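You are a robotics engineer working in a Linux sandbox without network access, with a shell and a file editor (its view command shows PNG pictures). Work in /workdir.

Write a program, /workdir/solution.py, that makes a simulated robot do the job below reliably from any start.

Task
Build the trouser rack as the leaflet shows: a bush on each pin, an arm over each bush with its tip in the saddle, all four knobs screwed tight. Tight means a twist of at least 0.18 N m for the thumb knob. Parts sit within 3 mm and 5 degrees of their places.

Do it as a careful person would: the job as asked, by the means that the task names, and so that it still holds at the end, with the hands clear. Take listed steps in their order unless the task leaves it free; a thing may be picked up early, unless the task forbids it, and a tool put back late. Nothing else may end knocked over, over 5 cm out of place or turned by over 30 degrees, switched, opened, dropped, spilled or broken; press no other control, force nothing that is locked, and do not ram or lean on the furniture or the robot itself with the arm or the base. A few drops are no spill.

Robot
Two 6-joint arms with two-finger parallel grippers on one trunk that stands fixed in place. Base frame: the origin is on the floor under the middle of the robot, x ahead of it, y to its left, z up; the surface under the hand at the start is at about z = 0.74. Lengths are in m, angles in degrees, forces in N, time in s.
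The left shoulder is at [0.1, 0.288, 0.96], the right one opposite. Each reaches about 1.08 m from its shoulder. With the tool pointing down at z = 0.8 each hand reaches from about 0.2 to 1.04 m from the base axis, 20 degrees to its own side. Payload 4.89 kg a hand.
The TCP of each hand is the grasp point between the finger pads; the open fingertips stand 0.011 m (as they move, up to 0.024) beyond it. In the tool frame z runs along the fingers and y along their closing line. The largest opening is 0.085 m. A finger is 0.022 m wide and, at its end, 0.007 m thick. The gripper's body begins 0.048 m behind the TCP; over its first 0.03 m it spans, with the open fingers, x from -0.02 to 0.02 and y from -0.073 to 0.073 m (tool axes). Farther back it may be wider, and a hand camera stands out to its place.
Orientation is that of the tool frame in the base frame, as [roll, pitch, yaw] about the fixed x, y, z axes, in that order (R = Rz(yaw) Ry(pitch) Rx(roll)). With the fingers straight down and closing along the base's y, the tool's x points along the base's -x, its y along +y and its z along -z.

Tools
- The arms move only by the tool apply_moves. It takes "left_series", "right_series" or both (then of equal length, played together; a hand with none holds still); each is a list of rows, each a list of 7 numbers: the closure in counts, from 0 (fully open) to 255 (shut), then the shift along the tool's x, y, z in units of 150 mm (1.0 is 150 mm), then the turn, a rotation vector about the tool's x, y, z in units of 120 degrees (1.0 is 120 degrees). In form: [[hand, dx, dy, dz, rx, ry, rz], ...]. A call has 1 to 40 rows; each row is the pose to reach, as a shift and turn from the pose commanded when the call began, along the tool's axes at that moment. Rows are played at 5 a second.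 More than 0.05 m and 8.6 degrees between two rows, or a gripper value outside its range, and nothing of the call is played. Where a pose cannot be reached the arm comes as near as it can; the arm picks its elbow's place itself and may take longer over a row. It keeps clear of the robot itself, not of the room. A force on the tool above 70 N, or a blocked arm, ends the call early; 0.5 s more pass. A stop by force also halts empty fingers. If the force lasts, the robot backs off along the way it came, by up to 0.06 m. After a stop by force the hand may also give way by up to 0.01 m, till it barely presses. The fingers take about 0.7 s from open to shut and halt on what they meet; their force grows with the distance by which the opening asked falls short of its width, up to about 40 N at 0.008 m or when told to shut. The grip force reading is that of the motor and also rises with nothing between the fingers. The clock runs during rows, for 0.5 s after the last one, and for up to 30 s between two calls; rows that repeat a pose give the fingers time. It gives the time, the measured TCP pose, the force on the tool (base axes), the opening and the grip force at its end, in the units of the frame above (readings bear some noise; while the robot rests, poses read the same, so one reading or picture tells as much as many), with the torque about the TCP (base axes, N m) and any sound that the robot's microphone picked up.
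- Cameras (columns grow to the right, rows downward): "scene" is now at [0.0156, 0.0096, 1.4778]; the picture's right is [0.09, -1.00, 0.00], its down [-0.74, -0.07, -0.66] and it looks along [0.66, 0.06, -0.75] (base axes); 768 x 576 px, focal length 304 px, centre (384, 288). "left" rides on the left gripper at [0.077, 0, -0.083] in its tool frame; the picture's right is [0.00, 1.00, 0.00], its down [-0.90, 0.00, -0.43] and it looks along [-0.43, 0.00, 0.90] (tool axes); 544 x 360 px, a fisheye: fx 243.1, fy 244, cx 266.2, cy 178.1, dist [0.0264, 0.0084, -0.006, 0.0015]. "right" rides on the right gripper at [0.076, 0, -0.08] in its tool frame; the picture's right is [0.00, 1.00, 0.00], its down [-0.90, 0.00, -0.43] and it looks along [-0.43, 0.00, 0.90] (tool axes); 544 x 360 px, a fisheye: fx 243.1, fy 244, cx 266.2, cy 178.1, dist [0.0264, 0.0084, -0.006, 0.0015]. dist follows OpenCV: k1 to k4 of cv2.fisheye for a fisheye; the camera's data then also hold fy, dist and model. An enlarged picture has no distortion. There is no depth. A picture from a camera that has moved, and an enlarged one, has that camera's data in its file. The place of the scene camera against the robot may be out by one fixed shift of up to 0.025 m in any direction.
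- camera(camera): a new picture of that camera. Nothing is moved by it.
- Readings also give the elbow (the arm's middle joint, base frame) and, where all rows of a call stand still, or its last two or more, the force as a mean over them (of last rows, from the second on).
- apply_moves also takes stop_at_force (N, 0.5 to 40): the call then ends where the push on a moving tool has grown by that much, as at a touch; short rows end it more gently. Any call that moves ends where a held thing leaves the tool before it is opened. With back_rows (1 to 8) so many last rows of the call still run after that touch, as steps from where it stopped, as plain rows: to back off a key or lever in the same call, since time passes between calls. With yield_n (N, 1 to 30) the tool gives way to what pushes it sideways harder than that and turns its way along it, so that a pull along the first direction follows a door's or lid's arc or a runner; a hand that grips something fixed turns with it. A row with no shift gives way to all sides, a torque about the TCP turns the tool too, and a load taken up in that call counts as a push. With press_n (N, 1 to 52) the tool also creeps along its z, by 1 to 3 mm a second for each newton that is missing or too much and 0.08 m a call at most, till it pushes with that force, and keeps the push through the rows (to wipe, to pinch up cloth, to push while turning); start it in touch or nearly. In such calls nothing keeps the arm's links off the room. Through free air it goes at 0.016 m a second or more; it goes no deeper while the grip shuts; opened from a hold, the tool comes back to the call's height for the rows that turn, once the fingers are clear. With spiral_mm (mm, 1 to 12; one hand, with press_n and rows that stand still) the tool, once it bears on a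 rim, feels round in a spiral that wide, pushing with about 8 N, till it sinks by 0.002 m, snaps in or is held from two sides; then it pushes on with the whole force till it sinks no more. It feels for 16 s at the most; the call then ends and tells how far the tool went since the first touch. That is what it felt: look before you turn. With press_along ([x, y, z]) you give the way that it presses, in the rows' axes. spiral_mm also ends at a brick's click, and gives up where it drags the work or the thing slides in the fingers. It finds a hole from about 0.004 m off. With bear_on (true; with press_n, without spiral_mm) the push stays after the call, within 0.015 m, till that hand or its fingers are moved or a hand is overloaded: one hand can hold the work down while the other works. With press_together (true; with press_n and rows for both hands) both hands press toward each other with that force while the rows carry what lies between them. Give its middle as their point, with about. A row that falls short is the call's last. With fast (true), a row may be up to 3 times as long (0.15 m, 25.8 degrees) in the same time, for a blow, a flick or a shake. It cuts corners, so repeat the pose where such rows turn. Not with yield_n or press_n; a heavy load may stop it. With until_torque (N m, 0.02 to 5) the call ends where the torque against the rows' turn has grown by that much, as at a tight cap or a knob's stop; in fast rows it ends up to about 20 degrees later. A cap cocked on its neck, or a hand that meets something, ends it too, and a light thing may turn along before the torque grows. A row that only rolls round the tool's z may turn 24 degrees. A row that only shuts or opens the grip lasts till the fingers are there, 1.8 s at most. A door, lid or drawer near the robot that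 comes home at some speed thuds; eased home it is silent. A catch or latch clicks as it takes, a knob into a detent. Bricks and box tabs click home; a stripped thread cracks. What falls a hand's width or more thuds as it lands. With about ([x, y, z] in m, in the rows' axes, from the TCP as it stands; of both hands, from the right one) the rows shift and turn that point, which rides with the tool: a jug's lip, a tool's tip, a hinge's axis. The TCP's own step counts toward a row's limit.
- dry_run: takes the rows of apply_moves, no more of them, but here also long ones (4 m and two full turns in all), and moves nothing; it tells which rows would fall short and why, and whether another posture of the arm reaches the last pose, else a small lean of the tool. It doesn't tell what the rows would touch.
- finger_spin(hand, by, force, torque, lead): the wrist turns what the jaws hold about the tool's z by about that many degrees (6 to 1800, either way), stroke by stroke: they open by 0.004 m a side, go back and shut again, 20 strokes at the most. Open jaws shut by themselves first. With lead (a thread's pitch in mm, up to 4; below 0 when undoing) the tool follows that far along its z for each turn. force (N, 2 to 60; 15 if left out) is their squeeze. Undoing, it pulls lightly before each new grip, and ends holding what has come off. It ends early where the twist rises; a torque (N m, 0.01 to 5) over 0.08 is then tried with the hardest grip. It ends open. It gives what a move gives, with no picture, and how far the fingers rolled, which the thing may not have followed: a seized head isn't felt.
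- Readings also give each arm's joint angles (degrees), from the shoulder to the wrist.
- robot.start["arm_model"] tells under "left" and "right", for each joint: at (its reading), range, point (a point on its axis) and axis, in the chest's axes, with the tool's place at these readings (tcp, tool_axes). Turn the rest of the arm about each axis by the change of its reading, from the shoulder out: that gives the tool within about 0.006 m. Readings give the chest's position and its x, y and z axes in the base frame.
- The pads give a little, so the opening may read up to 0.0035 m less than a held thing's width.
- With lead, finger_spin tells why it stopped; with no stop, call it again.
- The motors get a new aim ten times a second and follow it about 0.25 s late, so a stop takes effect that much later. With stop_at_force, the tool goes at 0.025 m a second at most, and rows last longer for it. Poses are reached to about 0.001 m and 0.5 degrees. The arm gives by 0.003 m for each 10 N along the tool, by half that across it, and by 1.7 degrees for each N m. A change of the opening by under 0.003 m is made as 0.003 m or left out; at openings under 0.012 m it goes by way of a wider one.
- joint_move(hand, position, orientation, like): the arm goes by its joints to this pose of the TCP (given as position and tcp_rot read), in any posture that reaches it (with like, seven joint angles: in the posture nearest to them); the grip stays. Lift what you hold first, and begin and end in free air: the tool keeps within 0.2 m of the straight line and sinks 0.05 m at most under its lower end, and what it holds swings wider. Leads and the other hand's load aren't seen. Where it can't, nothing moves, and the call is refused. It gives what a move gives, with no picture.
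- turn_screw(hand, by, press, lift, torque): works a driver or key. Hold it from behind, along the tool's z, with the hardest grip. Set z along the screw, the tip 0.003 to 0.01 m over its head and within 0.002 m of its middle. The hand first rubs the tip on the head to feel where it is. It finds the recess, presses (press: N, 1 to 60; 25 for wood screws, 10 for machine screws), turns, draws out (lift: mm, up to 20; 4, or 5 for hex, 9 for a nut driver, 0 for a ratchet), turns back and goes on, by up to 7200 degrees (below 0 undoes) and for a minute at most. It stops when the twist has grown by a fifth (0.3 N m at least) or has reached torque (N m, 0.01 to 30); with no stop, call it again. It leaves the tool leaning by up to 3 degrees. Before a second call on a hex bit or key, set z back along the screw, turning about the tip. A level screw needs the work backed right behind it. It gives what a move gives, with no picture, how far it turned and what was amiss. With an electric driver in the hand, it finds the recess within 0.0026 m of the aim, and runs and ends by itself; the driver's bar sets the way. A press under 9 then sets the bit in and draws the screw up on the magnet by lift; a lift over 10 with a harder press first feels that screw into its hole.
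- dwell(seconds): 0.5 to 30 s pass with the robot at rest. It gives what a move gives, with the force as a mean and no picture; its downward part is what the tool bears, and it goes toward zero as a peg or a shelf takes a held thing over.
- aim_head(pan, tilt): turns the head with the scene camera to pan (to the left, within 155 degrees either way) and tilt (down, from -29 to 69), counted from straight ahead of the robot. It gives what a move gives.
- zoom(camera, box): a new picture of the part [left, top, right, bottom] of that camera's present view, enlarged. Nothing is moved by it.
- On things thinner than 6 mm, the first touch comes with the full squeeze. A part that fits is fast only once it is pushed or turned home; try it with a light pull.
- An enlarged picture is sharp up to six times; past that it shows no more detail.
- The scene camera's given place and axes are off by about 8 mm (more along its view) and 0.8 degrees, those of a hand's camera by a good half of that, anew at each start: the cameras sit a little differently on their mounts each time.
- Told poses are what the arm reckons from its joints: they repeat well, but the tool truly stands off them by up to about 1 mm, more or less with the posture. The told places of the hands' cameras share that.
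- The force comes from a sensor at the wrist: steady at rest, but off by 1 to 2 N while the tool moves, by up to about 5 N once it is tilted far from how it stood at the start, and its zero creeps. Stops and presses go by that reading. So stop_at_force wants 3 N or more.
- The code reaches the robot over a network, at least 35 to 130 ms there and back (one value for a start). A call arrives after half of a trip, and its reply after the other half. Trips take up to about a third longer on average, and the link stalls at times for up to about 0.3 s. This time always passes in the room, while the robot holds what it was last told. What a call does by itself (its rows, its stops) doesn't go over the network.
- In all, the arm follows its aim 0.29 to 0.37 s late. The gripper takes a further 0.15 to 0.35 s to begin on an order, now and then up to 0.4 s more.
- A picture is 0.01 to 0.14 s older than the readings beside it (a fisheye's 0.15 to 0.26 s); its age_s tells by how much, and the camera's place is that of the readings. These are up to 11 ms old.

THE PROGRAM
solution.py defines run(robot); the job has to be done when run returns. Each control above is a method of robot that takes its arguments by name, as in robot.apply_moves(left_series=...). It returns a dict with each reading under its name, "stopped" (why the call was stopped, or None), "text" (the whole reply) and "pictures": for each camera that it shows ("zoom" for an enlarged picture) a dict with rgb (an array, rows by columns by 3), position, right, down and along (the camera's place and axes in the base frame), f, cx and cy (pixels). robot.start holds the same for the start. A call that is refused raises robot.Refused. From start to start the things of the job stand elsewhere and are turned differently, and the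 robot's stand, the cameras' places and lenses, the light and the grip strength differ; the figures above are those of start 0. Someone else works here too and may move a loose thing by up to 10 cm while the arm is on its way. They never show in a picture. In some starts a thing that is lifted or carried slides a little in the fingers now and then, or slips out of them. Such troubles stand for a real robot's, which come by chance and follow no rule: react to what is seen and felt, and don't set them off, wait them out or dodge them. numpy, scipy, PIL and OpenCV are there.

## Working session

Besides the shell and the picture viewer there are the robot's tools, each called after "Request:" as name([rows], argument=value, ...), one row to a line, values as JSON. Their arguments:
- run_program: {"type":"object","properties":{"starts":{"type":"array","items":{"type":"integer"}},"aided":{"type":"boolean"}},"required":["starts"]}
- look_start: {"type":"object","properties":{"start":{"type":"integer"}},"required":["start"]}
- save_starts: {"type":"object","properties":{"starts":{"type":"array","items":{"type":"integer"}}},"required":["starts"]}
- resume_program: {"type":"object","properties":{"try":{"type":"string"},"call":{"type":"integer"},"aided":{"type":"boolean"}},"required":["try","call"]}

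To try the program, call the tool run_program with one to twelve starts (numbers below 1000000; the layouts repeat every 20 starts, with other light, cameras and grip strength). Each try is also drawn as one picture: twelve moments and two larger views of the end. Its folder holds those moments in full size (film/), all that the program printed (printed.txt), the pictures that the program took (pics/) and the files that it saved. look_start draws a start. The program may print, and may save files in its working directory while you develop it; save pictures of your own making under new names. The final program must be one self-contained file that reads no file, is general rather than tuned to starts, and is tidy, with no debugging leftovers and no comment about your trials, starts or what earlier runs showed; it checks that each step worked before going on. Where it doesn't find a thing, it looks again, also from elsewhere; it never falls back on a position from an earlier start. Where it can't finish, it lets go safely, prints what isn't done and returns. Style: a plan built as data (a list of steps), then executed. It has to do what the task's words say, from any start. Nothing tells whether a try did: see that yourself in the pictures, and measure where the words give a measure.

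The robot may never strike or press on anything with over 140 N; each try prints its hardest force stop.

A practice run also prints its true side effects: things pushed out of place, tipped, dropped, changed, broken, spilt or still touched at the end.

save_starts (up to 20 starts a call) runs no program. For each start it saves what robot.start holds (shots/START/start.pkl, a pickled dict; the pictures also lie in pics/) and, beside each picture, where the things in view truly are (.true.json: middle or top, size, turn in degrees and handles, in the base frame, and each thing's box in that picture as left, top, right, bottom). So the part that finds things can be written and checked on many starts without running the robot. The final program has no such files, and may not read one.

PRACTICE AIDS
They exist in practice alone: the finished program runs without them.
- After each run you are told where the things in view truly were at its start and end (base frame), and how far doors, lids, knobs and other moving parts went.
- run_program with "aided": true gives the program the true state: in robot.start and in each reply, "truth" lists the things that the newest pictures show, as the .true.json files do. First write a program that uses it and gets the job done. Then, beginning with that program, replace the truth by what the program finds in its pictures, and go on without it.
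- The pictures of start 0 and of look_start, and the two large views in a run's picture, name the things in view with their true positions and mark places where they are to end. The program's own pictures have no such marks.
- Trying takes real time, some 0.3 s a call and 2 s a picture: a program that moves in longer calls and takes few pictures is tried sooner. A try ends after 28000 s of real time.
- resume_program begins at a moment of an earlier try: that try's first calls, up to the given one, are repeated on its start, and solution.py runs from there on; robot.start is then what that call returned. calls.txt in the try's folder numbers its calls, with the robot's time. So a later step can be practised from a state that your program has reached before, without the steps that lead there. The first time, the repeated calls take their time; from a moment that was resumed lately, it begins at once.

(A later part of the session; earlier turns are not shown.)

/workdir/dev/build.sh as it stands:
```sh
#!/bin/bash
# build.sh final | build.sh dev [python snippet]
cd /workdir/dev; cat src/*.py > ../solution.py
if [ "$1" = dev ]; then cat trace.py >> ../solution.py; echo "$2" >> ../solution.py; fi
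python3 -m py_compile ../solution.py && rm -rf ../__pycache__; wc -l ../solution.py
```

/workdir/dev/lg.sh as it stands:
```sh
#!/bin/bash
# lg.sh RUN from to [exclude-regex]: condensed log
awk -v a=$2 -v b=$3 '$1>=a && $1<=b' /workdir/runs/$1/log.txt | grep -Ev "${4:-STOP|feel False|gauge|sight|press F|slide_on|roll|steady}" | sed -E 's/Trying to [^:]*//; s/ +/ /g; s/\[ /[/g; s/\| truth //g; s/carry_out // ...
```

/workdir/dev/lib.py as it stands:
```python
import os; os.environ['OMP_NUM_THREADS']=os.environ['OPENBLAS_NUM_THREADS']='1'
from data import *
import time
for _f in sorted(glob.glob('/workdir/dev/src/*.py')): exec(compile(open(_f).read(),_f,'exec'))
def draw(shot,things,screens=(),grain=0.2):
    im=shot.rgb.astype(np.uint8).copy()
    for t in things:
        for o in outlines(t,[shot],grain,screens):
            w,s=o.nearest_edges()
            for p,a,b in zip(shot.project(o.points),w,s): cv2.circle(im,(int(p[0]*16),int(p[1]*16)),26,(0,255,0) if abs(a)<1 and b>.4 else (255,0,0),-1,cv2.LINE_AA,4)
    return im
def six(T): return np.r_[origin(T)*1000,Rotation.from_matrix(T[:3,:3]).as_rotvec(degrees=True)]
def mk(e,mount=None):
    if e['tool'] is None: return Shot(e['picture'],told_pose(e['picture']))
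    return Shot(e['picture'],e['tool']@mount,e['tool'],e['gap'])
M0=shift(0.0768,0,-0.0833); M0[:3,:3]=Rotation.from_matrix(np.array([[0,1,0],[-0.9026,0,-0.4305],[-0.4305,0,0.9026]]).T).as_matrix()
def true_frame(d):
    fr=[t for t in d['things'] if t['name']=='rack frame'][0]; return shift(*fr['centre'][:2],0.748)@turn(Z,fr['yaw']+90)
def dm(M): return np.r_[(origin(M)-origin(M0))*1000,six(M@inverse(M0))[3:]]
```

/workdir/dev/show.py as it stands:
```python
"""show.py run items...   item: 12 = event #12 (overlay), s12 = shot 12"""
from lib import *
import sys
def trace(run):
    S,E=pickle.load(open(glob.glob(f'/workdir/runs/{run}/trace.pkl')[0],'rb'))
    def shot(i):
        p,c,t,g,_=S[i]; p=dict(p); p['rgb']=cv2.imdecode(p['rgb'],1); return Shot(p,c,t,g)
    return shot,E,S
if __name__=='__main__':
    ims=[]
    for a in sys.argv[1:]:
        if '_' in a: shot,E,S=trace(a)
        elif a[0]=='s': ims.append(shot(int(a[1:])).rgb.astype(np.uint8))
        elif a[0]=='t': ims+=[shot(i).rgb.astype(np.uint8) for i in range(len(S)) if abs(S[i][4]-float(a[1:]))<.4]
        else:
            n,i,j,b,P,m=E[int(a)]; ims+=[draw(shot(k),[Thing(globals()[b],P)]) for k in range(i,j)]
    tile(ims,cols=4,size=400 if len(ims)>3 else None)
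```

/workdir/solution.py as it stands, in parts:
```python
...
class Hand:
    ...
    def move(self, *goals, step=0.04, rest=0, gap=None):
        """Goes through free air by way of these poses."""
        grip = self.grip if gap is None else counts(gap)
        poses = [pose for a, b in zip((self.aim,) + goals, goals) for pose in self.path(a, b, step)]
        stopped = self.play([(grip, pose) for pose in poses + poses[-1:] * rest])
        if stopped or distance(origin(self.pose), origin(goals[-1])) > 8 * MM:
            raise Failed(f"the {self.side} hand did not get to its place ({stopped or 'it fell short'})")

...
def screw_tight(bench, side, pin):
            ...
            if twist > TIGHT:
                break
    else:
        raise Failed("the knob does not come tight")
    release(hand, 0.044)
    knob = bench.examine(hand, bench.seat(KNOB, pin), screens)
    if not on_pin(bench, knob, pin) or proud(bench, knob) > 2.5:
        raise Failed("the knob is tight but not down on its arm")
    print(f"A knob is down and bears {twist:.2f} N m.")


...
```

Request:
run_program(starts=[128,129,132,133,134,135,136,137,138,139])

```text
start 128: the program ran to its end; ended at 1596 s after 899 calls; force stops 0; side effects: none; picture: runs/029_start128/film.png
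truly, at the start (base frame, m): rack frame middle [0.675, 0.01, 0.775], turned -90.0 degrees; nylon bush middle [0.56, 0.26, 0.756], turned -90.0 degrees; trouser arm middle [0.675, 0.325, 0.762], turned -90.0 degrees; nylon bush middle [0.608, 0.267, 0.756], turned -30.0 degrees; trouser arm middle [0.713, 0.412, 0.759], turned -94.0 degrees; nylon bush middle [0.56, -0.24, 0.756], turned -90.0 degrees; trouser arm middle [0.675, -0.305, 0.762], turned -90.0 degrees; nylon bush middle [0.657, -0.427, 0.756], turned -167.0 degrees; trouser arm middle [0.675, -0.37, 0.762], turned -90.0 degrees; thumb knob middle [0.775, 0.265, 0.756], turned 161.0 degrees; thumb knob middle [0.837, 0.267, 0.756], turned -23.0 degrees; thumb knob middle [0.716, -0.436, 0.754], turned 13.0 degrees; thumb knob middle [0.839, -0.244, 0.756], turned 78.0 degrees; cream work board middle [0.675, 0.01, 0.748], turned -90.0 degrees
truly, at the end (base frame, m): rack frame middle [0.676, 0.011, 0.775], turned -90.0 degrees; nylon bush middle [0.808, 0.146, 0.786], turned -104.0 degrees; trouser arm middle [0.672, 0.056, 0.788], turned -90.0 degrees; nylon bush middle [0.808, 0.056, 0.786], turned -45.0 degrees; trouser arm middle [0.673, 0.146, 0.788], turned -90.0 degrees; nylon bush middle [0.809, -0.033, 0.786], turned -75.0 degrees; trouser arm middle [0.674, -0.034, 0.788], turned -90.0 degrees; nylon bush middle [0.809, -0.124, 0.786], turned -137.0 degrees; trouser arm middle [0.674, -0.124, 0.788], turned -90.0 degrees; thumb knob middle [0.808, 0.056, 0.803], turned 118.0 degrees; thumb knob middle [0.808, 0.146, 0.803], turned -59.0 degrees; thumb knob middle [0.809, -0.124, 0.803], turned 90.0 degrees; thumb knob middle [0.808, -0.034, 0.803], turned 62.0 degrees
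The rack is built: four bushes, four arms, four knobs screwed tight.

start 129: the program ran to its end; ended at 1571 s after 864 calls; force stops 0; side effects: none; picture: runs/029_start129/film.png
truly, at the start (base frame, m): rack frame middle [0.642, -0.073, 0.775], turned -83.0 degrees; nylon bush middle [0.465, 0.187, 0.756], turned 26.0 degrees; trouser arm middle [0.619, 0.244, 0.762], turned -89.0 degrees; nylon bush middle [0.594, 0.174, 0.756], turned 130.0 degrees; trouser arm middle [0.618, 0.309, 0.762], turned -89.0 degrees; nylon bush middle [0.518, -0.324, 0.756], turned -89.0 degrees; trouser arm middle [0.634, -0.386, 0.762], turned -89.0 degrees; nylon bush middle [0.645, -0.499, 0.756], turned -78.0 degrees; trouser arm middle [0.636, -0.451, 0.762], turned -89.0 degrees; thumb knob middle [0.776, 0.204, 0.756], turned -106.0 degrees; thumb knob middle [0.653, 0.187, 0.756], turned 111.0 degrees; thumb knob middle [0.668, -0.32, 0.756], turned -89.0 degrees; thumb knob middle [0.738, -0.318, 0.756], turned -89.0 degrees; cream work board middle [0.627, -0.071, 0.748], turned -89.0 degrees; olive lounge shorts middle [0.949, 0.134, 0.77], its own corners (two of the hem, then the upper outer ends) [[0.998, 0.126, 0.741], [0.994, 0.237, 0.741], [0.878, 0.259, 0.744], [0.852, 0.118, 0.743]], the middle of its top edge [0.926, 0.216, 0.741], 19% lying open
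truly, at the end (base frame, m): rack frame middle [0.643, -0.073, 0.775], turned -83.0 degrees; nylon bush middle [0.757, 0.078, 0.786], turned 19.0 degrees; trouser arm middle [0.635, -0.029, 0.788], turned -83.0 degrees; nylon bush middle [0.769, -0.012, 0.786], turned 121.0 degrees; trouser arm middle [0.624, 0.061, 0.788], turned -83.0 degrees; nylon bush middle [0.779, -0.101, 0.786], turned -52.0 degrees; trouser arm middle [0.646, -0.117, 0.788], turned -83.0 degrees; nylon bush middle [0.791, -0.19, 0.786], turned -58.0 degrees; trouser arm middle [0.657, -0.207, 0.788], turned -83.0 degrees; thumb knob middle [0.757, 0.078, 0.803], turned -153.0 degrees; thumb knob middle [0.769, -0.011, 0.803], turned 87.0 degrees; thumb knob middle [0.791, -0.19, 0.803], turned -94.0 degrees; thumb knob middle [0.78, -0.101, 0.803], turned -95.0 degrees
The rack is built: four bushes, four arms, four knobs screwed tight.

start 132: the program ran to its end; ended at 1601 s after 856 calls; force stops 0; side effects: none; picture: runs/029_start132/film.png
truly, at the start (base frame, m): rack frame middle [0.475, -0.04, 0.775], turned -90.0 degrees; nylon bush middle [0.351, 0.196, 0.756], turned 162.0 degrees; trouser arm middle [0.475, 0.275, 0.762], turned -90.0 degrees; nylon bush middle [0.463, 0.217, 0.756], turned -111.0 degrees; trouser arm middle [0.475, 0.34, 0.762], turned -90.0 degrees; nylon bush middle [0.444, -0.487, 0.753], turned -32.0 degrees; trouser arm middle [0.475, -0.355, 0.762], turned -90.0 degrees; nylon bush middle [0.394, -0.465, 0.756], turned -137.0 degrees; trouser arm middle [0.475, -0.42, 0.762], turned -90.0 degrees; thumb knob middle [0.54, 0.21, 0.756], turned 99.0 degrees; thumb knob middle [0.607, 0.215, 0.756], turned 83.0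 degrees; thumb knob middle [0.438, -0.294, 0.756], turned -45.0 degrees; thumb knob middle [0.536, -0.302, 0.756], turned 93.0 degrees; rack leaflet middle [0.801, -0.459, 0.873], turned -92.0 degrees; white lounge t-shirt middle [0.788, -0.133, 0.784], its own corners (two of the hem, then the upper outer ends) [[0.882, -0.125, 0.743], [0.778, -0.151, 0.742], [0.869, -0.004, 0.752], [0.857, -0.192, 0.741]], the middle of its top edge [0.678, -0.101, 0.745], 12% lying open; cream work board middle [0.475, -0.04, 0.748], turned -90.0 degrees
truly, at the end (base frame, m): rack frame middle [0.475, -0.04, 0.775], turned -90.0 degrees; nylon bush middle [0.607, 0.005, 0.786], turned 177.0 degrees; trouser arm middle [0.473, 0.005, 0.788], turned -90.0 degrees; nylon bush middle [0.607, 0.095, 0.786], turned -112.0 degrees; trouser arm middle [0.472, 0.095, 0.788], turned -90.0 degrees; nylon bush middle [0.608, -0.175, 0.786], turned 31.0 degrees; trouser arm middle [0.472, -0.085, 0.788], turned -90.0 degrees; nylon bush middle [0.607, -0.085, 0.786], turned -92.0 degrees; trouser arm middle [0.473, -0.175, 0.788], turned -90.0 degrees; thumb knob middle [0.607, 0.005, 0.803], turned 48.0 degrees; thumb knob middle [0.607, 0.095, 0.803], turned -24.0 degrees; thumb knob middle [0.607, -0.175, 0.803], turned -51.0 degrees; thumb knob middle [0.607, -0.085, 0.803], turned 97.0 degrees; rack leaflet middle [0.801, -0.459, 0.873], turned -92.0 degrees
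The rack is built: four bushes, four arms, four knobs screwed tight.

start 133: the program ran to its end; ended at 1543 s after 848 calls; force stops 0; side effects: none; picture: runs/029_start133/film.png
truly, at the start (base frame, m): rack frame middle [0.625, 0.06, 0.775], turned -90.0 degrees; nylon bush middle [0.446, 0.224, 0.753], turned -4.0 degrees; trouser arm middle [0.625, 0.375, 0.762], turned -90.0 degrees; nylon bush middle [0.591, 0.309, 0.756], turned -157.0 degrees; trouser arm middle [0.657, 0.488, 0.755], turned -80.0 degrees; nylon bush middle [0.583, -0.372, 0.756], turned 65.0 degrees; trouser arm middle [0.668, -0.253, 0.76], turned 90.0 degrees; nylon bush middle [0.568, -0.183, 0.756], turned -117.0 degrees; trouser arm middle [0.625, -0.32, 0.762], turned -90.0 degrees; thumb knob middle [0.638, 0.32, 0.756], turned 66.0 degrees; thumb knob middle [0.73, 0.31, 0.756], turned -90.0 degrees; thumb knob middle [0.624, -0.19, 0.756], turned -165.0 degrees; thumb knob middle [0.726, -0.21, 0.756], turned -15.0 degrees; cream work board middle [0.625, 0.06, 0.748], turned -90.0 degrees; olive lounge shorts middle [0.949, 0.284, 0.77], its own corners (two of the hem, then the upper outer ends) [[0.998, 0.276, 0.741], [0.994, 0.387, 0.741], [0.878, 0.409, 0.744], [0.852, 0.268, 0.743]], the middle of its top edge [0.926, 0.366, 0.741], 19% lying open
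truly, at the end (base frame, m): rack frame middle [0.627, 0.06, 0.775], turned -90.0 degrees; nylon bush middle [0.759, 0.105, 0.786], turned -4.0 degrees; trouser arm middle [0.624, 0.105, 0.788], turned -90.0 degrees; nylon bush middle [0.759, 0.195, 0.786], turned 140.0 degrees; trouser arm middle [0.624, 0.195, 0.788], turned -90.0 degrees; nylon bush middle [0.758, -0.075, 0.786], turned 91.0 degrees; trouser arm middle [0.625, 0.015, 0.788], turned -90.0 degrees; nylon bush middle [0.759, 0.014, 0.786], turned -104.0 degrees; trouser arm middle [0.623, -0.075, 0.788], turned -90.0 degrees; thumb knob middle [0.759, 0.195, 0.803], turned 45.0 degrees; thumb knob middle [0.759, 0.105, 0.803], turned -145.0 degrees; thumb knob middle [0.759, 0.015, 0.803], turned 155.0 degrees; thumb knob middle [0.759, -0.075, 0.803], turned -28.0 degrees
The rack is built: four bushes, four arms, four knobs screwed tight.

start 134: the program ran to its end; ended at 1541 s after 851 calls; force stops 0; side effects: none; picture: runs/029_start134/film.png
truly, at the start (base frame, m): rack frame middle [0.632, -0.014, 0.775], turned -89.0 degrees; nylon bush middle [0.484, 0.232, 0.756], turned -64.0 degrees; trouser arm middle [0.624, 0.301, 0.762], turned -89.0 degrees; nylon bush middle [0.608, 0.255, 0.756], turned 122.0 degrees; trouser arm middle [0.622, 0.366, 0.762], turned -89.0 degrees; nylon bush middle [0.523, -0.266, 0.756], turned -89.0 degrees; trouser arm middle [0.64, -0.329, 0.762], turned -89.0 degrees; nylon bush middle [0.593, -0.265, 0.756], turned -89.0 degrees; trouser arm middle [0.67, -0.458, 0.754], turned -69.0 degrees; thumb knob middle [0.661, 0.237, 0.756], turned -89.0 degrees; thumb knob middle [0.778, 0.24, 0.756], turned -134.0 degrees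; thumb knob middle [0.638, -0.255, 0.756], turned 46.0 degrees; thumb knob middle [0.789, -0.281, 0.756], turned -70.0 degrees; cream work board middle [0.632, -0.014, 0.748], turned -89.0 degrees; olive lounge shorts middle [0.949, 0.184, 0.77], its own corners (two of the hem, then the upper outer ends) [[0.998, 0.176, 0.741], [0.994, 0.287, 0.741], [0.878, 0.309, 0.744], [0.852, 0.168, 0.743]], the middle of its top edge [0.926, 0.266, 0.741], 19% lying open
truly, at the end (base frame, m): rack frame middle [0.633, -0.014, 0.775], turned -89.0 degrees; nylon bush middle [0.764, 0.035, 0.786], turned -77.0 degrees; trouser arm middle [0.629, 0.031, 0.788], turned -89.0 degrees; nylon bush middle [0.762, 0.125, 0.786], turned 109.0 degrees; trouser arm middle [0.627, 0.121, 0.788], turned -89.0 degrees; nylon bush middle [0.766, -0.056, 0.786], turned -72.0 degrees; trouser arm middle [0.631, -0.059, 0.788], turned -89.0 degrees; nylon bush middle [0.768, -0.146, 0.786], turned -72.0 degrees; trouser arm middle [0.633, -0.149, 0.788], turned -89.0 degrees; thumb knob middle [0.764, 0.034, 0.803], turned -117.0 degrees; thumb knob middle [0.762, 0.124, 0.803], turned -176.0 degrees; thumb knob middle [0.766, -0.056, 0.803], turned -30.0 degrees; thumb knob middle [0.768, -0.146, 0.803], turned -117.0 degrees
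The rack is built: four bushes, four arms, four knobs screwed tight.

start 135: the program ran to its end; ended at 3969 s after 2150 calls; force stops 0; side effects: none; picture: runs/029_start135/film.png
truly, at the start (base frame, m): rack frame middle [0.589, 0.024, 0.775], turned -90.0 degrees; nylon bush middle [0.535, 0.265, 0.756], turned 79.0 degrees; trouser arm middle [0.586, 0.339, 0.762], turned -90.0 degrees; nylon bush middle [0.43, 0.271, 0.756], turned -176.0 degrees; trouser arm middle [0.586, 0.404, 0.762], turned -90.0 degrees; nylon bush middle [0.398, -0.257, 0.748], turned -139.0 degrees; trouser arm middle [0.591, -0.291, 0.762], turned -90.0 degrees; nylon bush middle [0.546, -0.227, 0.756], turned -90.0 degrees; trouser arm middle [0.563, -0.366, 0.759], turned -92.0 degrees; thumb knob middle [0.645, 0.288, 0.756], turned -36.0 degrees; thumb knob middle [0.692, 0.275, 0.756], turned -90.0 degrees; thumb knob middle [0.497, -0.231, 0.756], turned -94.0 degrees; thumb knob middle [0.729, -0.223, 0.756], turned -3.0 degrees; rack leaflet middle [0.961, -0.416, 0.873], turned -103.0 degrees; cream work board middle [0.589, 0.024, 0.748], turned -90.0 degrees; white lounge t-shirt middle [0.888, -0.083, 0.784], its own corners (two of the hem, then the upper outer ends) [[0.982, -0.075, 0.743], [0.878, -0.101, 0.742], [0.969, 0.046, 0.752], [0.957, -0.142, 0.741]], the middle of its top edge [0.778, -0.051, 0.745], 12% lying open
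truly, at the end (base frame, m): rack frame middle [0.578, 0.036, 0.775], turned -90.0 degrees; nylon bush middle [0.71, 0.08, 0.786], turned 63.0 degrees; trouser arm middle [0.576, 0.081, 0.788], turned -90.0 degrees; nylon bush middle [0.711, 0.171, 0.786], turned 168.0 degrees; trouser arm middle [0.576, 0.171, 0.788], turned -90.0 degrees; nylon bush middle [0.709, -0.1, 0.786], turned -124.0 degrees; trouser arm middle [0.575, -0.008, 0.788], turned -90.0 degrees; nylon bush middle [0.709, -0.01, 0.786], turned -75.0 degrees; trouser arm middle [0.574, -0.099, 0.788], turned -90.0 degrees; thumb knob middle [0.71, 0.08, 0.803], turned -102.0 degrees; thumb knob middle [1.186, 0.226, 0.747], turned 0.0 degrees; thumb knob middle [0.71, -0.01, 0.803], turned -120.0 degrees; thumb knob middle [0.711, 0.17, 0.803], turned 7.0 degrees
Not done: put the knob on the outer right pin; screw the outer right knob tight.

start 136: the program ran to its end; ended at 1447 s after 812 calls; force stops 0; side effects: none; picture: runs/029_start136/film.png
truly, at the start (base frame, m): rack frame middle [0.675, 0.06, 0.775], turned -90.0 degrees; nylon bush middle [0.496, 0.212, 0.752], turned -68.0 degrees; trouser arm middle [0.675, 0.375, 0.762], turned -90.0 degrees; nylon bush middle [0.661, 0.294, 0.756], turned 105.0 degrees; trouser arm middle [0.702, 0.43, 0.759], turned -88.0 degrees; nylon bush middle [0.512, -0.172, 0.756], turned -103.0 degrees; trouser arm middle [0.675, -0.255, 0.762], turned -90.0 degrees; nylon bush middle [0.63, -0.19, 0.756], turned -90.0 degrees; trouser arm middle [0.675, -0.32, 0.762], turned -90.0 degrees; thumb knob middle [0.833, 0.324, 0.756], turned 133.0 degrees; thumb knob middle [0.72, 0.316, 0.756], turned 175.0 degrees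; thumb knob middle [0.72, -0.385, 0.755], turned 20.0 degrees; thumb knob middle [0.82, -0.184, 0.756], turned -108.0 degrees; cream work board middle [0.675, 0.06, 0.748], turned -90.0 degrees
truly, at the end (base frame, m): rack frame middle [0.676, 0.06, 0.775], turned -90.0 degrees; nylon bush middle [0.808, 0.105, 0.786], turned -70.0 degrees; trouser arm middle [0.673, 0.106, 0.788], turned -90.0 degrees; nylon bush middle [0.808, 0.195, 0.786], turned 45.0 degrees; trouser arm middle [0.673, 0.195, 0.788], turned -90.0 degrees; nylon bush middle [0.807, -0.075, 0.786], turned -103.0 degrees; trouser arm middle [0.672, 0.015, 0.788], turned -90.0 degrees; nylon bush middle [0.808, 0.015, 0.786], turned -90.0 degrees; trouser arm middle [0.672, -0.074, 0.788], turned -90.0 degrees; thumb knob middle [0.808, 0.195, 0.803], turned 106.0 degrees; thumb knob middle [0.808, 0.105, 0.803], turned 123.0 degrees; thumb knob middle [0.807, -0.075, 0.803], turned 92.0 degrees; thumb knob middle [0.808, 0.015, 0.803], turned -142.0 degrees
The rack is built: four bushes, four arms, four knobs screwed tight.

start 137: the program ran to its end; ended at 1466 s after 783 calls; force stops 0; side effects: none; picture: runs/029_start137/film.png
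truly, at the start (base frame, m): rack frame middle [0.679, -0.052, 0.775], turned -89.0 degrees; nylon bush middle [0.599, 0.395, 0.753], turned 162.0 degrees; trouser arm middle [0.673, 0.263, 0.762], turned -89.0 degrees; nylon bush middle [0.565, 0.211, 0.756], turned 102.0 degrees; trouser arm middle [0.672, 0.328, 0.762], turned -89.0 degrees; nylon bush middle [0.504, -0.233, 0.753], turned -78.0 degrees; trouser arm middle [0.685, -0.367, 0.762], turned -89.0 degrees; nylon bush middle [0.548, -0.321, 0.756], turned -165.0 degrees; trouser arm middle [0.679, -0.464, 0.755], turned -66.0 degrees; thumb knob middle [0.838, 0.22, 0.756], turned -12.0 degrees; thumb knob middle [0.68, 0.189, 0.756], turned 34.0 degrees; thumb knob middle [0.695, -0.31, 0.756], turned -6.0 degrees; thumb knob middle [0.753, -0.313, 0.756], turned 174.0 degrees; rack leaflet middle [1.032, -0.459, 0.873], turned -90.0 degrees; cream work board middle [0.679, -0.052, 0.748], turned -89.0 degrees
truly, at the end (base frame, m): rack frame middle [0.679, -0.053, 0.775], turned -89.0 degrees; nylon bush middle [0.808, 0.085, 0.786], turned 91.0 degrees; trouser arm middle [0.674, -0.008, 0.788], turned -89.0 degrees; nylon bush middle [0.81, -0.006, 0.786], turned 103.0 degrees; trouser arm middle [0.673, 0.082, 0.788], turned -89.0 degrees; nylon bush middle [0.812, -0.096, 0.786], turned -73.0 degrees; trouser arm middle [0.677, -0.098, 0.788], turned -89.0 degrees; nylon bush middle [0.813, -0.186, 0.786], turned -84.0 degrees; trouser arm middle [0.678, -0.188, 0.788], turned -89.0 degrees; thumb knob middle [0.808, 0.085, 0.803], turned -57.0 degrees; thumb knob middle [0.81, -0.005, 0.803], turned -56.0 degrees; thumb knob middle [0.812, -0.095, 0.803], turned -50.0 degrees; thumb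 knob middle [0.813, -0.185, 0.803], turned 142.0 degrees
The rack is built: four bushes, four arms, four knobs screwed tight.

start 138: the program ran to its end; ended at 1532 s after 849 calls; force stops 0; side effects: none; picture: runs/029_start138/film.png
truly, at the start (base frame, m): rack frame middle [0.675, 0.01, 0.775], turned -90.0 degrees; nylon bush middle [0.53, 0.278, 0.756], turned 115.0 degrees; trouser arm middle [0.675, 0.325, 0.762], turned -90.0 degrees; nylon bush middle [0.494, 0.237, 0.752], turned 57.0 degrees; trouser arm middle [0.675, 0.39, 0.762], turned -90.0 degrees; nylon bush middle [0.689, -0.416, 0.756], turned 117.0 degrees; trouser arm middle [0.675, -0.305, 0.762], turned -90.0 degrees; nylon bush middle [0.648, -0.244, 0.756], turned -143.0 degrees; trouser arm middle [0.675, -0.37, 0.762], turned -90.0 degrees; thumb knob middle [0.687, 0.282, 0.756], turned -98.0 degrees; thumb knob middle [0.759, 0.276, 0.756], turned -156.0 degrees; thumb knob middle [0.71, -0.24, 0.756], turned -90.0 degrees; thumb knob middle [0.741, -0.414, 0.756], turned 80.0 degrees; cream work board middle [0.675, 0.01, 0.748], turned -90.0 degrees
truly, at the end (base frame, m): rack frame middle [0.675, 0.01, 0.775], turned -90.0 degrees; nylon bush middle [0.807, 0.146, 0.786], turned 94.0 degrees; trouser arm middle [0.673, 0.055, 0.788], turned -90.0 degrees; nylon bush middle [0.808, 0.056, 0.786], turned 57.0 degrees; trouser arm middle [0.672, 0.145, 0.788], turned -90.0 degrees; nylon bush middle [0.807, -0.124, 0.786], turned 147.0 degrees; trouser arm middle [0.673, -0.034, 0.788], turned -90.0 degrees; nylon bush middle [0.808, -0.034, 0.786], turned -128.0 degrees; trouser arm middle [0.672, -0.124, 0.788], turned -90.0 degrees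; thumb knob middle [0.807, 0.146, 0.803], turned -151.0 degrees; thumb knob middle [0.807, 0.056, 0.803], turned 153.0 degrees; thumb knob middle [0.808, -0.034, 0.803], turned -115.0 degrees; thumb knob middle [0.808, -0.124, 0.803], turned 99.0 degrees
The rack is built: four bushes, four arms, four knobs screwed tight.

start 139: the program ran to its end; ended at 1611 s after 924 calls; force stops 0; side effects: none; picture: runs/029_start139/film.png
truly, at the start (base frame, m): rack frame middle [0.575, 0.01, 0.775], turned -90.0 degrees; nylon bush middle [0.491, 0.276, 0.756], turned -122.0 degrees; trouser arm middle [0.575, 0.325, 0.762], turned -90.0 degrees; nylon bush middle [0.499, 0.428, 0.756], turned 93.0 degrees; trouser arm middle [0.575, 0.39, 0.762], turned -90.0 degrees; nylon bush middle [0.424, -0.247, 0.756], turned 169.0 degrees; trouser arm middle [0.575, -0.305, 0.762], turned -90.0 degrees; nylon bush middle [0.589, -0.224, 0.756], turned 150.0 degrees; trouser arm middle [0.575, -0.37, 0.762], turned -90.0 degrees; thumb knob middle [0.61, 0.26, 0.756], turned -90.0 degrees; thumb knob middle [0.712, 0.269, 0.756], turned -168.0 degrees; thumb knob middle [0.543, -0.436, 0.754], turned 110.0 degrees; thumb knob middle [0.75, -0.229, 0.755], turned 120.0 degrees; white lounge t-shirt middle [0.888, -0.083, 0.784], its own corners (two of the hem, then the upper outer ends) [[0.982, -0.075, 0.743], [0.878, -0.101, 0.742], [0.969, 0.046, 0.752], [0.957, -0.142, 0.741]], the middle of its top edge [0.778, -0.051, 0.745], 12% lying open; cream work board middle [0.575, 0.01, 0.748], turned -90.0 degrees; rack leaflet middle [0.933, -0.413, 0.873], turned -93.0 degrees
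truly, at the end (base frame, m): rack frame middle [0.577, 0.01, 0.775], turned -90.0 degrees; nylon bush middle [0.709, 0.055, 0.786], turned -137.0 degrees; trouser arm middle [0.574, 0.055, 0.788], turned -90.0 degrees; nylon bush middle [0.708, 0.145, 0.786], turned 32.0 degrees; trouser arm middle [0.573, 0.145, 0.788], turned -90.0 degrees; nylon bush middle [0.709, -0.126, 0.786], turned -177.0 degrees; trouser arm middle [0.574, -0.035, 0.788], turned -90.0 degrees; nylon bush middle [0.708, -0.035, 0.786], turned 104.0 degrees; trouser arm middle [0.574, -0.125, 0.788], turned -90.0 degrees; thumb knob middle [0.709, 0.055, 0.803], turned -124.0 degrees; thumb knob middle [0.709, 0.145, 0.803], turned 151.0 degrees; thumb knob middle [0.708, -0.125, 0.803], turned 162.0 degrees; thumb knob middle [0.709, -0.035, 0.803], turned 90.0 degrees
The rack is built: four bushes, four arms, four knobs screwed tight.
```

```bash
cd /workdir/dev; ./build.sh final; for s in 128 129 132 133 134 135 136 137 138 139; do echo "--- $s"; grep -E "PRINT|put_down|draw_out|lay_tip|TEXT" ../runs/029_start$s/log.txt | sed -E 's/Trying to (put the )?//; s/ +/ /g; s/PRINT //; s/A knob is down and bears//; s/ N m.//; s/ tilt.*//; s/The rack is.*//; s/did not get to its place//' | cut -c1-130| head -14 | tr '\n' ';'; echo; done
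```

```text
1584 ../solution.py
--- 128
 906.0  0.29; 940.6 put_down knob [ 0.1 289.7 0.1];1141.1  0.30;1181.5 put_down knob [ 0.3 -289.6 0.4];1381.2  0.30;1588.7  0.33;1596.2 ;
--- 129
 119.8 bush on the outer left pin: the bush is no longer where it was seen; 894.6  0.32; 930.4 put_down knob [ 0.2 290.3 0.6];1140.6  0.31;1357.1  0.32;1565.4  0.29;1570.8 ;
--- 132
 903.3  0.29;1138.0  0.29;1354.6  0.30;1374.0 knob on the outer right pin: the knob is no longer where it was seen;1593.3  0.33;1600.6 ;
--- 133
 99.4 bush on the outer left pin: the bush is no longer where it was seen; 927.3  0.32;1133.3  0.28;1328.0  0.29;1535.3  0.32;1543.1 ;
--- 134
 582.3 put_down arm [132.6 -90. 38.6]; 867.0  0.34;1073.7  0.32;1294.5  0.32;1330.4 put_down knob [ 0. -290. 0.6];1533.9  0.31;1541.3 ;
--- 135
1054.1  0.31;1320.5 put_down knob [ 1.4 290.1 -0.5];1521.1  0.28;1743.1  0.29;2037.2 knob on the outer right pin: no loose knob is to be seen within the right hand's reach;2306.2 knob on the outer right pin: no loose knob is to be seen within the right hand's reach;2604.7 knob on the outer right pin: no loose knob is to be seen within the right hand's reach;2875.5 knob on the outer right pin: no loose knob is to be seen within the right hand's reach;3161.4 knob on the outer right pin: no loose knob is to be seen within the right hand's reach;3434.0 knob on the outer right pin: no loose knob is to be seen within the right hand's reach;3706.1 knob on the outer right pin: no loose knob is to be seen within the right hand's reach;3962.7 knob on the outer right pin: no loose knob is to be seen within the right hand's reach;3969.0 Not done: put the knob on the outer right pin; screw the outer right knob tight.;
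--- 136
 785.9  0.28; 989.5  0.30;1214.5  0.30;1438.8  0.29;1446.6 ;
--- 137
 211.8 bush on the outer right pin: the bush is no longer where it was seen; 813.9  0.30; 848.8 put_down knob [ 0.5 290.2 1.2];1051.1  0.33;1247.8  0.31;1458.7  0.29;1466.1 ;
--- 138
 123.6 bush on the outer left pin: the bush is no longer where it was seen; 899.2  0.32;1115.2  0.36;1326.0  0.29;1524.1  0.29;1531.7 ;
--- 139
 907.3  0.27;1115.8  0.31;1157.9 put_down knob [ 0.4 -290.2 4.9];1393.3  0.27;1603.2  0.29;1610.7 ;
```

```bash
cd /workdir/dev; grep "=====" ../runs/029_start135/log.txt | sed -E 's/ +/ /g; s/carry_out ===== //; s/ real [0-9]+//' | cut -c1-70 | sed -n 4,18p; ./lg.sh 029_start135 740 860 | cut -c1-190 | head -16; echo ...; ./lg.sh 029_start135 1054 1125 | cut -c1-190 | head -14; grep sight ../runs/029_start135/log.txt | sed -E 's/ +/ /g; s/sight.*frame//' | tr '\n' ';'
```

```text
 31.7 find the frame True [588.9 25.3 748. 0. 0. 0.6] 0.61 call 13
 81.0 put the bush on the inner left pin True call 44
 132.2 put the bush on the outer left pin True call 75
 212.6 put the bush on the inner right pin True call 120
 265.2 put the bush on the outer right pin True call 151
 285.8 true up the right camera True [-0.45 -0.16 1.16 0.06 -0.29 -0.2
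 314.1 true up the left camera True [-2.29 -5.89 4.92 0.27 0.18 0.56] 
 400.9 put the arm on the inner left pin True call 227
 484.0 put the arm on the outer left pin True call 278
 571.5 put the arm on the inner right pin True call 330
 656.2 put the arm on the outer right pin True call 382
 928.0 put the knob on the inner left pin True call 520
1054.1 screw the inner left knob tight True call 574
1380.7 put the knob on the outer left pin True call 750
1521.1 screw the outer left knob tight True call 819
 764.6 start_thread False
 790.4 start_thread True
 805.8 examine #53 knob [127.3 53.9 32.3] tilt 18.0 hd 163.5 m 0.20 
 811.2 survey s162 a[-18 -39]0.99 a[-19 -139]0.99 a[-17 61]0.98 a[-17 161]0.98 k[44 270]1.07 k[316 -50]0.76 k[97 -24]0.73 k[98 77]0.72 k[95 -121]0.65 a?[-16 203]0.91 k?[9
 820.3 examine #54 knob [104.1 86.3 16.2] tilt 79.3 hd 163.8 m 0.09 
 825.1 survey s166 a[-19 -139]0.99 a[-18 -37]0.99 a[-17 62]0.99 a[-17 161]0.98 k[43 271]1.07 k[99 76]0.74 k[316 -46]0.73 k[96 -23]0.73 k[94 -121]0.66 a?[-16 203]0.92 k?[9
 834.2 examine #55 knob [114.8 -35.9 4.4] tilt 73.7 hd 148.1 m 0.16 
 839.0 survey s170 a[-18 -39]0.99 a[-19 -139]0.99 a[-17 61]0.98 a[-17 161]0.98 k[44 270]1.07 k[328 -57]0.74 k[96 -24]0.73 k[99 76]0.70 k[95 -120]0.67 a?[-16 203]0.91 k?[9
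 848.1 examine #56 knob [104.2 53.9 30.5] tilt 83.2 hd -100.0 m 0.21 
 853.4 survey s174 a[-18 -37]0.99 a[-19 -139]0.99 a[-17 62]0.98 a[-17 161]0.98 k[43 271]1.06 k[316 -50]0.76 k[98 76]0.73 k[95 -23]0.72 k[95 -120]0.71 a?[-16 203]0.92 k?[9
...
1054.1 examine #64 knob [132.2 44.7 46.1] tilt 0.2 hd -177.9 m 0.61 
1054.1 PRINT A knob is down and bears 0.31 N m.
1054.1 ===== screw the inner left knob tight True real 1453 call 574
1059.6 survey s196 a?[-23 140]0.95 a?[-22 197]0.71
1062.9 survey s197 a?[-23 135]0.97 a?[-24 47]0.96 a?[-24 -131]0.93 a?[-140 -17]0.86 a?[-16 193]0.83 a?[-26 -40]0.83 k?[119 45]1.32 k?[112 167]0.87
1065.8 survey s198 k[112 321]0.64 a?[-19 138]0.92 k?[-153 187]0.67
1076.5 examine #65 knob [106.4 310.6 5.4] tilt 86.7 hd 80.3 m 0.14 
1081.8 survey s202 a?[-20 138]0.92 k?[-153 181]0.68
1085.0 survey s203 k[110 143]0.68 a?[-11 139]0.98 a?[-10 48]0.98 a?[-16 196]0.89 k?[121 55]0.72 k?[111 103]0.65 k?[110 2]0.62
1095.1 examine #66 knob [104.2 149.2 3.6] tilt 74.3 hd -134.1 m 0.15 
1099.8 survey s207 k[110 142]0.70 a?[-11 139]0.98 a?[-10 49]0.98 a?[-15 196]0.89 k?[121 55]0.73 k?[110 105]0.64
1103.6 survey s208 
1108.5 survey s209 k[141 -251]1.13 k[103 -176]0.87 k[332 -59]0.72 k[108 -31]0.67 a?[-12 -128]0.98 a?[-13 -41]0.98 a?[-11 46]0.98 a?[-10 132]0.97 a?[-10 189]0.90 k?[111 17
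1112.1 survey s210 k[138 -252]1.25 k[-90 -262]1.14 a?[-30 -45]0.94 a?[-29 -132]0.93
 62.2  [589.27 23.55 748.32 0.57]; 113.4  [589.39 23.57 748.56 0.57]; 170.4  [589.31 23.32 748.16 0.57]; 246.2  [589.03 23.1 748.64 0.57]; 345.9  [589.27 23.14 748.55 0.57]; 350.8  [589.03 23.01 748.44 0.57]; 434.3  [587.75 24.33 748.98 0.1 ]; 521.1  [589.39 23.99 749.04 0.35]; 605.1  [588.96 23.33 749.33 0.65]; 692.5  [589.66 22.91 749.81 0.43]; 894.3  [578.48 34.41 749.16 0.43];1345.1  [579.54 34.02 748.95 0.43];1560.3  [577.67 34.38 749.45 0.43];
```

View /workdir/runs/029_start135/film.png

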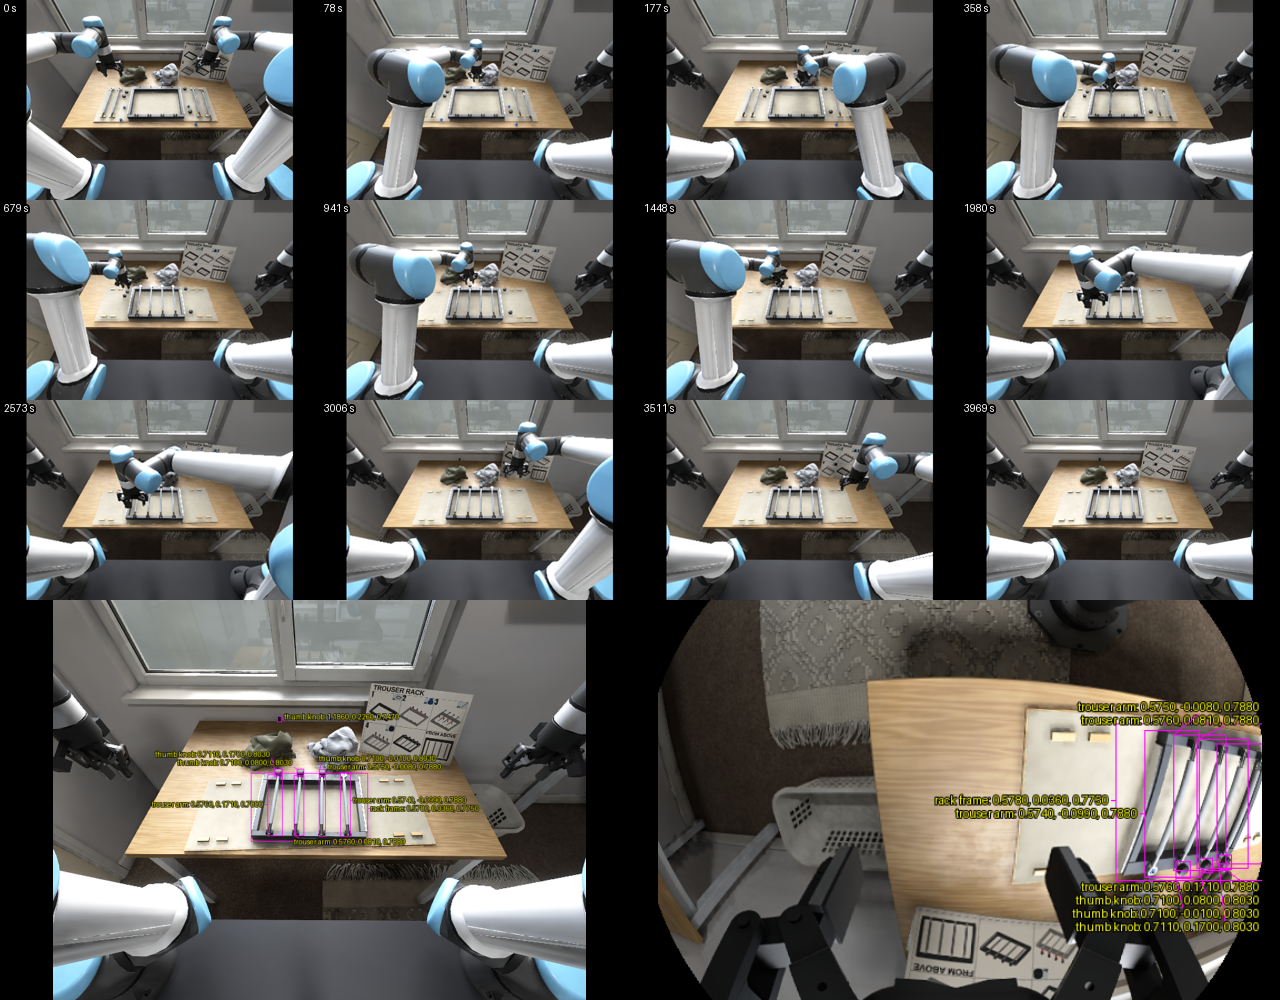

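```bash
cd /workdir/dev; ./lg.sh 029_start135 660 800 "STOP|survey" | cut -c1-120; python3 show.py 029_start135 45 46 47 48
```

```text
 674.5 examine #46 knob [103.4 249.7 -0.2] tilt 0.3 hd 15.2 m 0.55 
 674.5 choose [103.3 249.8 26. ] yaw -15 lean [-0. -0.] room 9.5 lee 17 floor 3.5
 682.5 feel False F [-0.1 -0.4 0.2] err [0.3 -0. 0.6]
 686.3 gauge #47 [0.72 -0.3 26.87] axis [-5. 3.1 28.2] gap 27.2 m 0.45 
 686.3 choose [130.1 44.3 73.4] yaw -13 lean [2. -6.] room 8.8 lee 36 floor 49.6
 692.5 sight #48 pin [132.13 44.98 0. ] m 0.51 frame [589.66 22.91 749.81 0.43]
 694.9 gauge #49 [0.55 -0.26 26.98] axis [-4.5 2.8 28.4] gap 27.2 m 0.41 
 698.7 press F [-0.2 0.1 -0.2] err [0.05 -0.29 0.57]
 700.3 press F [-0.3 0.5 -0.1] err [0.15 -0.09 0.97]
 701.9 press F [0.2 0. 2.2] err [0.15 0.01 1.97]
 708.1 press F [3.8 -5. 0.9] err [-0.27 -0.38 0.3 ]
 709.6 press F [2.6 -4.1 -0.5] err [-0.37 -0.18 -0.7 ]
 711.2 press F [2.8 -4.4 0. ] err [-0.47 -0.28 -1.5 ]
 712.8 press F [0.4 -4.2 -1. ] err [-0.37 -0.18 -2.4 ]
 712.8 start_thread False
 722.6 gauge #50 [-1.56 0.01 35.21] axis [1.7 -1.4 30.8] gap 26.9 m 0.50 
 726.4 press F [0.6 -0.2 1.9] err [0.05 0.27 0.47]
 732.4 press F [0.3 -0.1 -0.2] err [0.24 0. 0.13]
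 734.0 press F [0.7 -0.3 -0.5] err [0.34 0.3 0.33]
 735.6 press F [0.6 0.1 -0.8] err [0.14 0. 0.33]
 737.2 press F [0.9 0.2 -0.4] err [0.14 0. -0.67]
 737.2 start_thread False
 746.6 gauge #51 [-1.58 0.01 35.41] axis [0.9 -1.5 30.6] gap 26.9 m 0.46 
 750.4 press F [0.2 0.1 -0.1] err [0.16 0.19 0.18]
 752.0 press F [0.6 -0.5 0. ] err [0.46 -0.01 0.28]
 753.6 press F [-0.1 -0.8 -0.2] err [0.36 -0.01 0.08]
 759.8 press F [-0.2 0.2 -0.5] err [0.01 -0.26 0.08]
 761.4 press F [0. -0.2 -0.7] err [0.11 -0.36 0.38]
 763.0 press F [0.6 -0.3 -0.6] err [0.21 -0.26 0.18]
 764.6 press F [0.2 -0.8 -0.9] err [0.21 -0.26 -0.22]
 764.6 start_thread False
 774.2 gauge #52 [-1.4 -0.03 35.54] axis [-1.1 -1.4 30.5] gap 26.9 m 0.47 
 777.9 press F [0.6 -0.3 0.8] err [-0.01 -0.41 0.7 ]
 779.5 press F [1.3 -1.7 0.8] err [0.39 -0.61 -0.2 ]
 781.1 press F [1.7 -2.2 0.6] err [0.39 -0.61 0.6 ]
 787.2 press F [2.3 -2.8 -0.9] err [0.25 -0.58 -1.1 ]
 788.8 press F [3. -3. -1.9] err [0.85 -0.18 -1.3 ]
 790.4 press F [2.6 -2.3 -1.4] err [0.95 -0.08 -0.53]
 790.4 start_thread True
```

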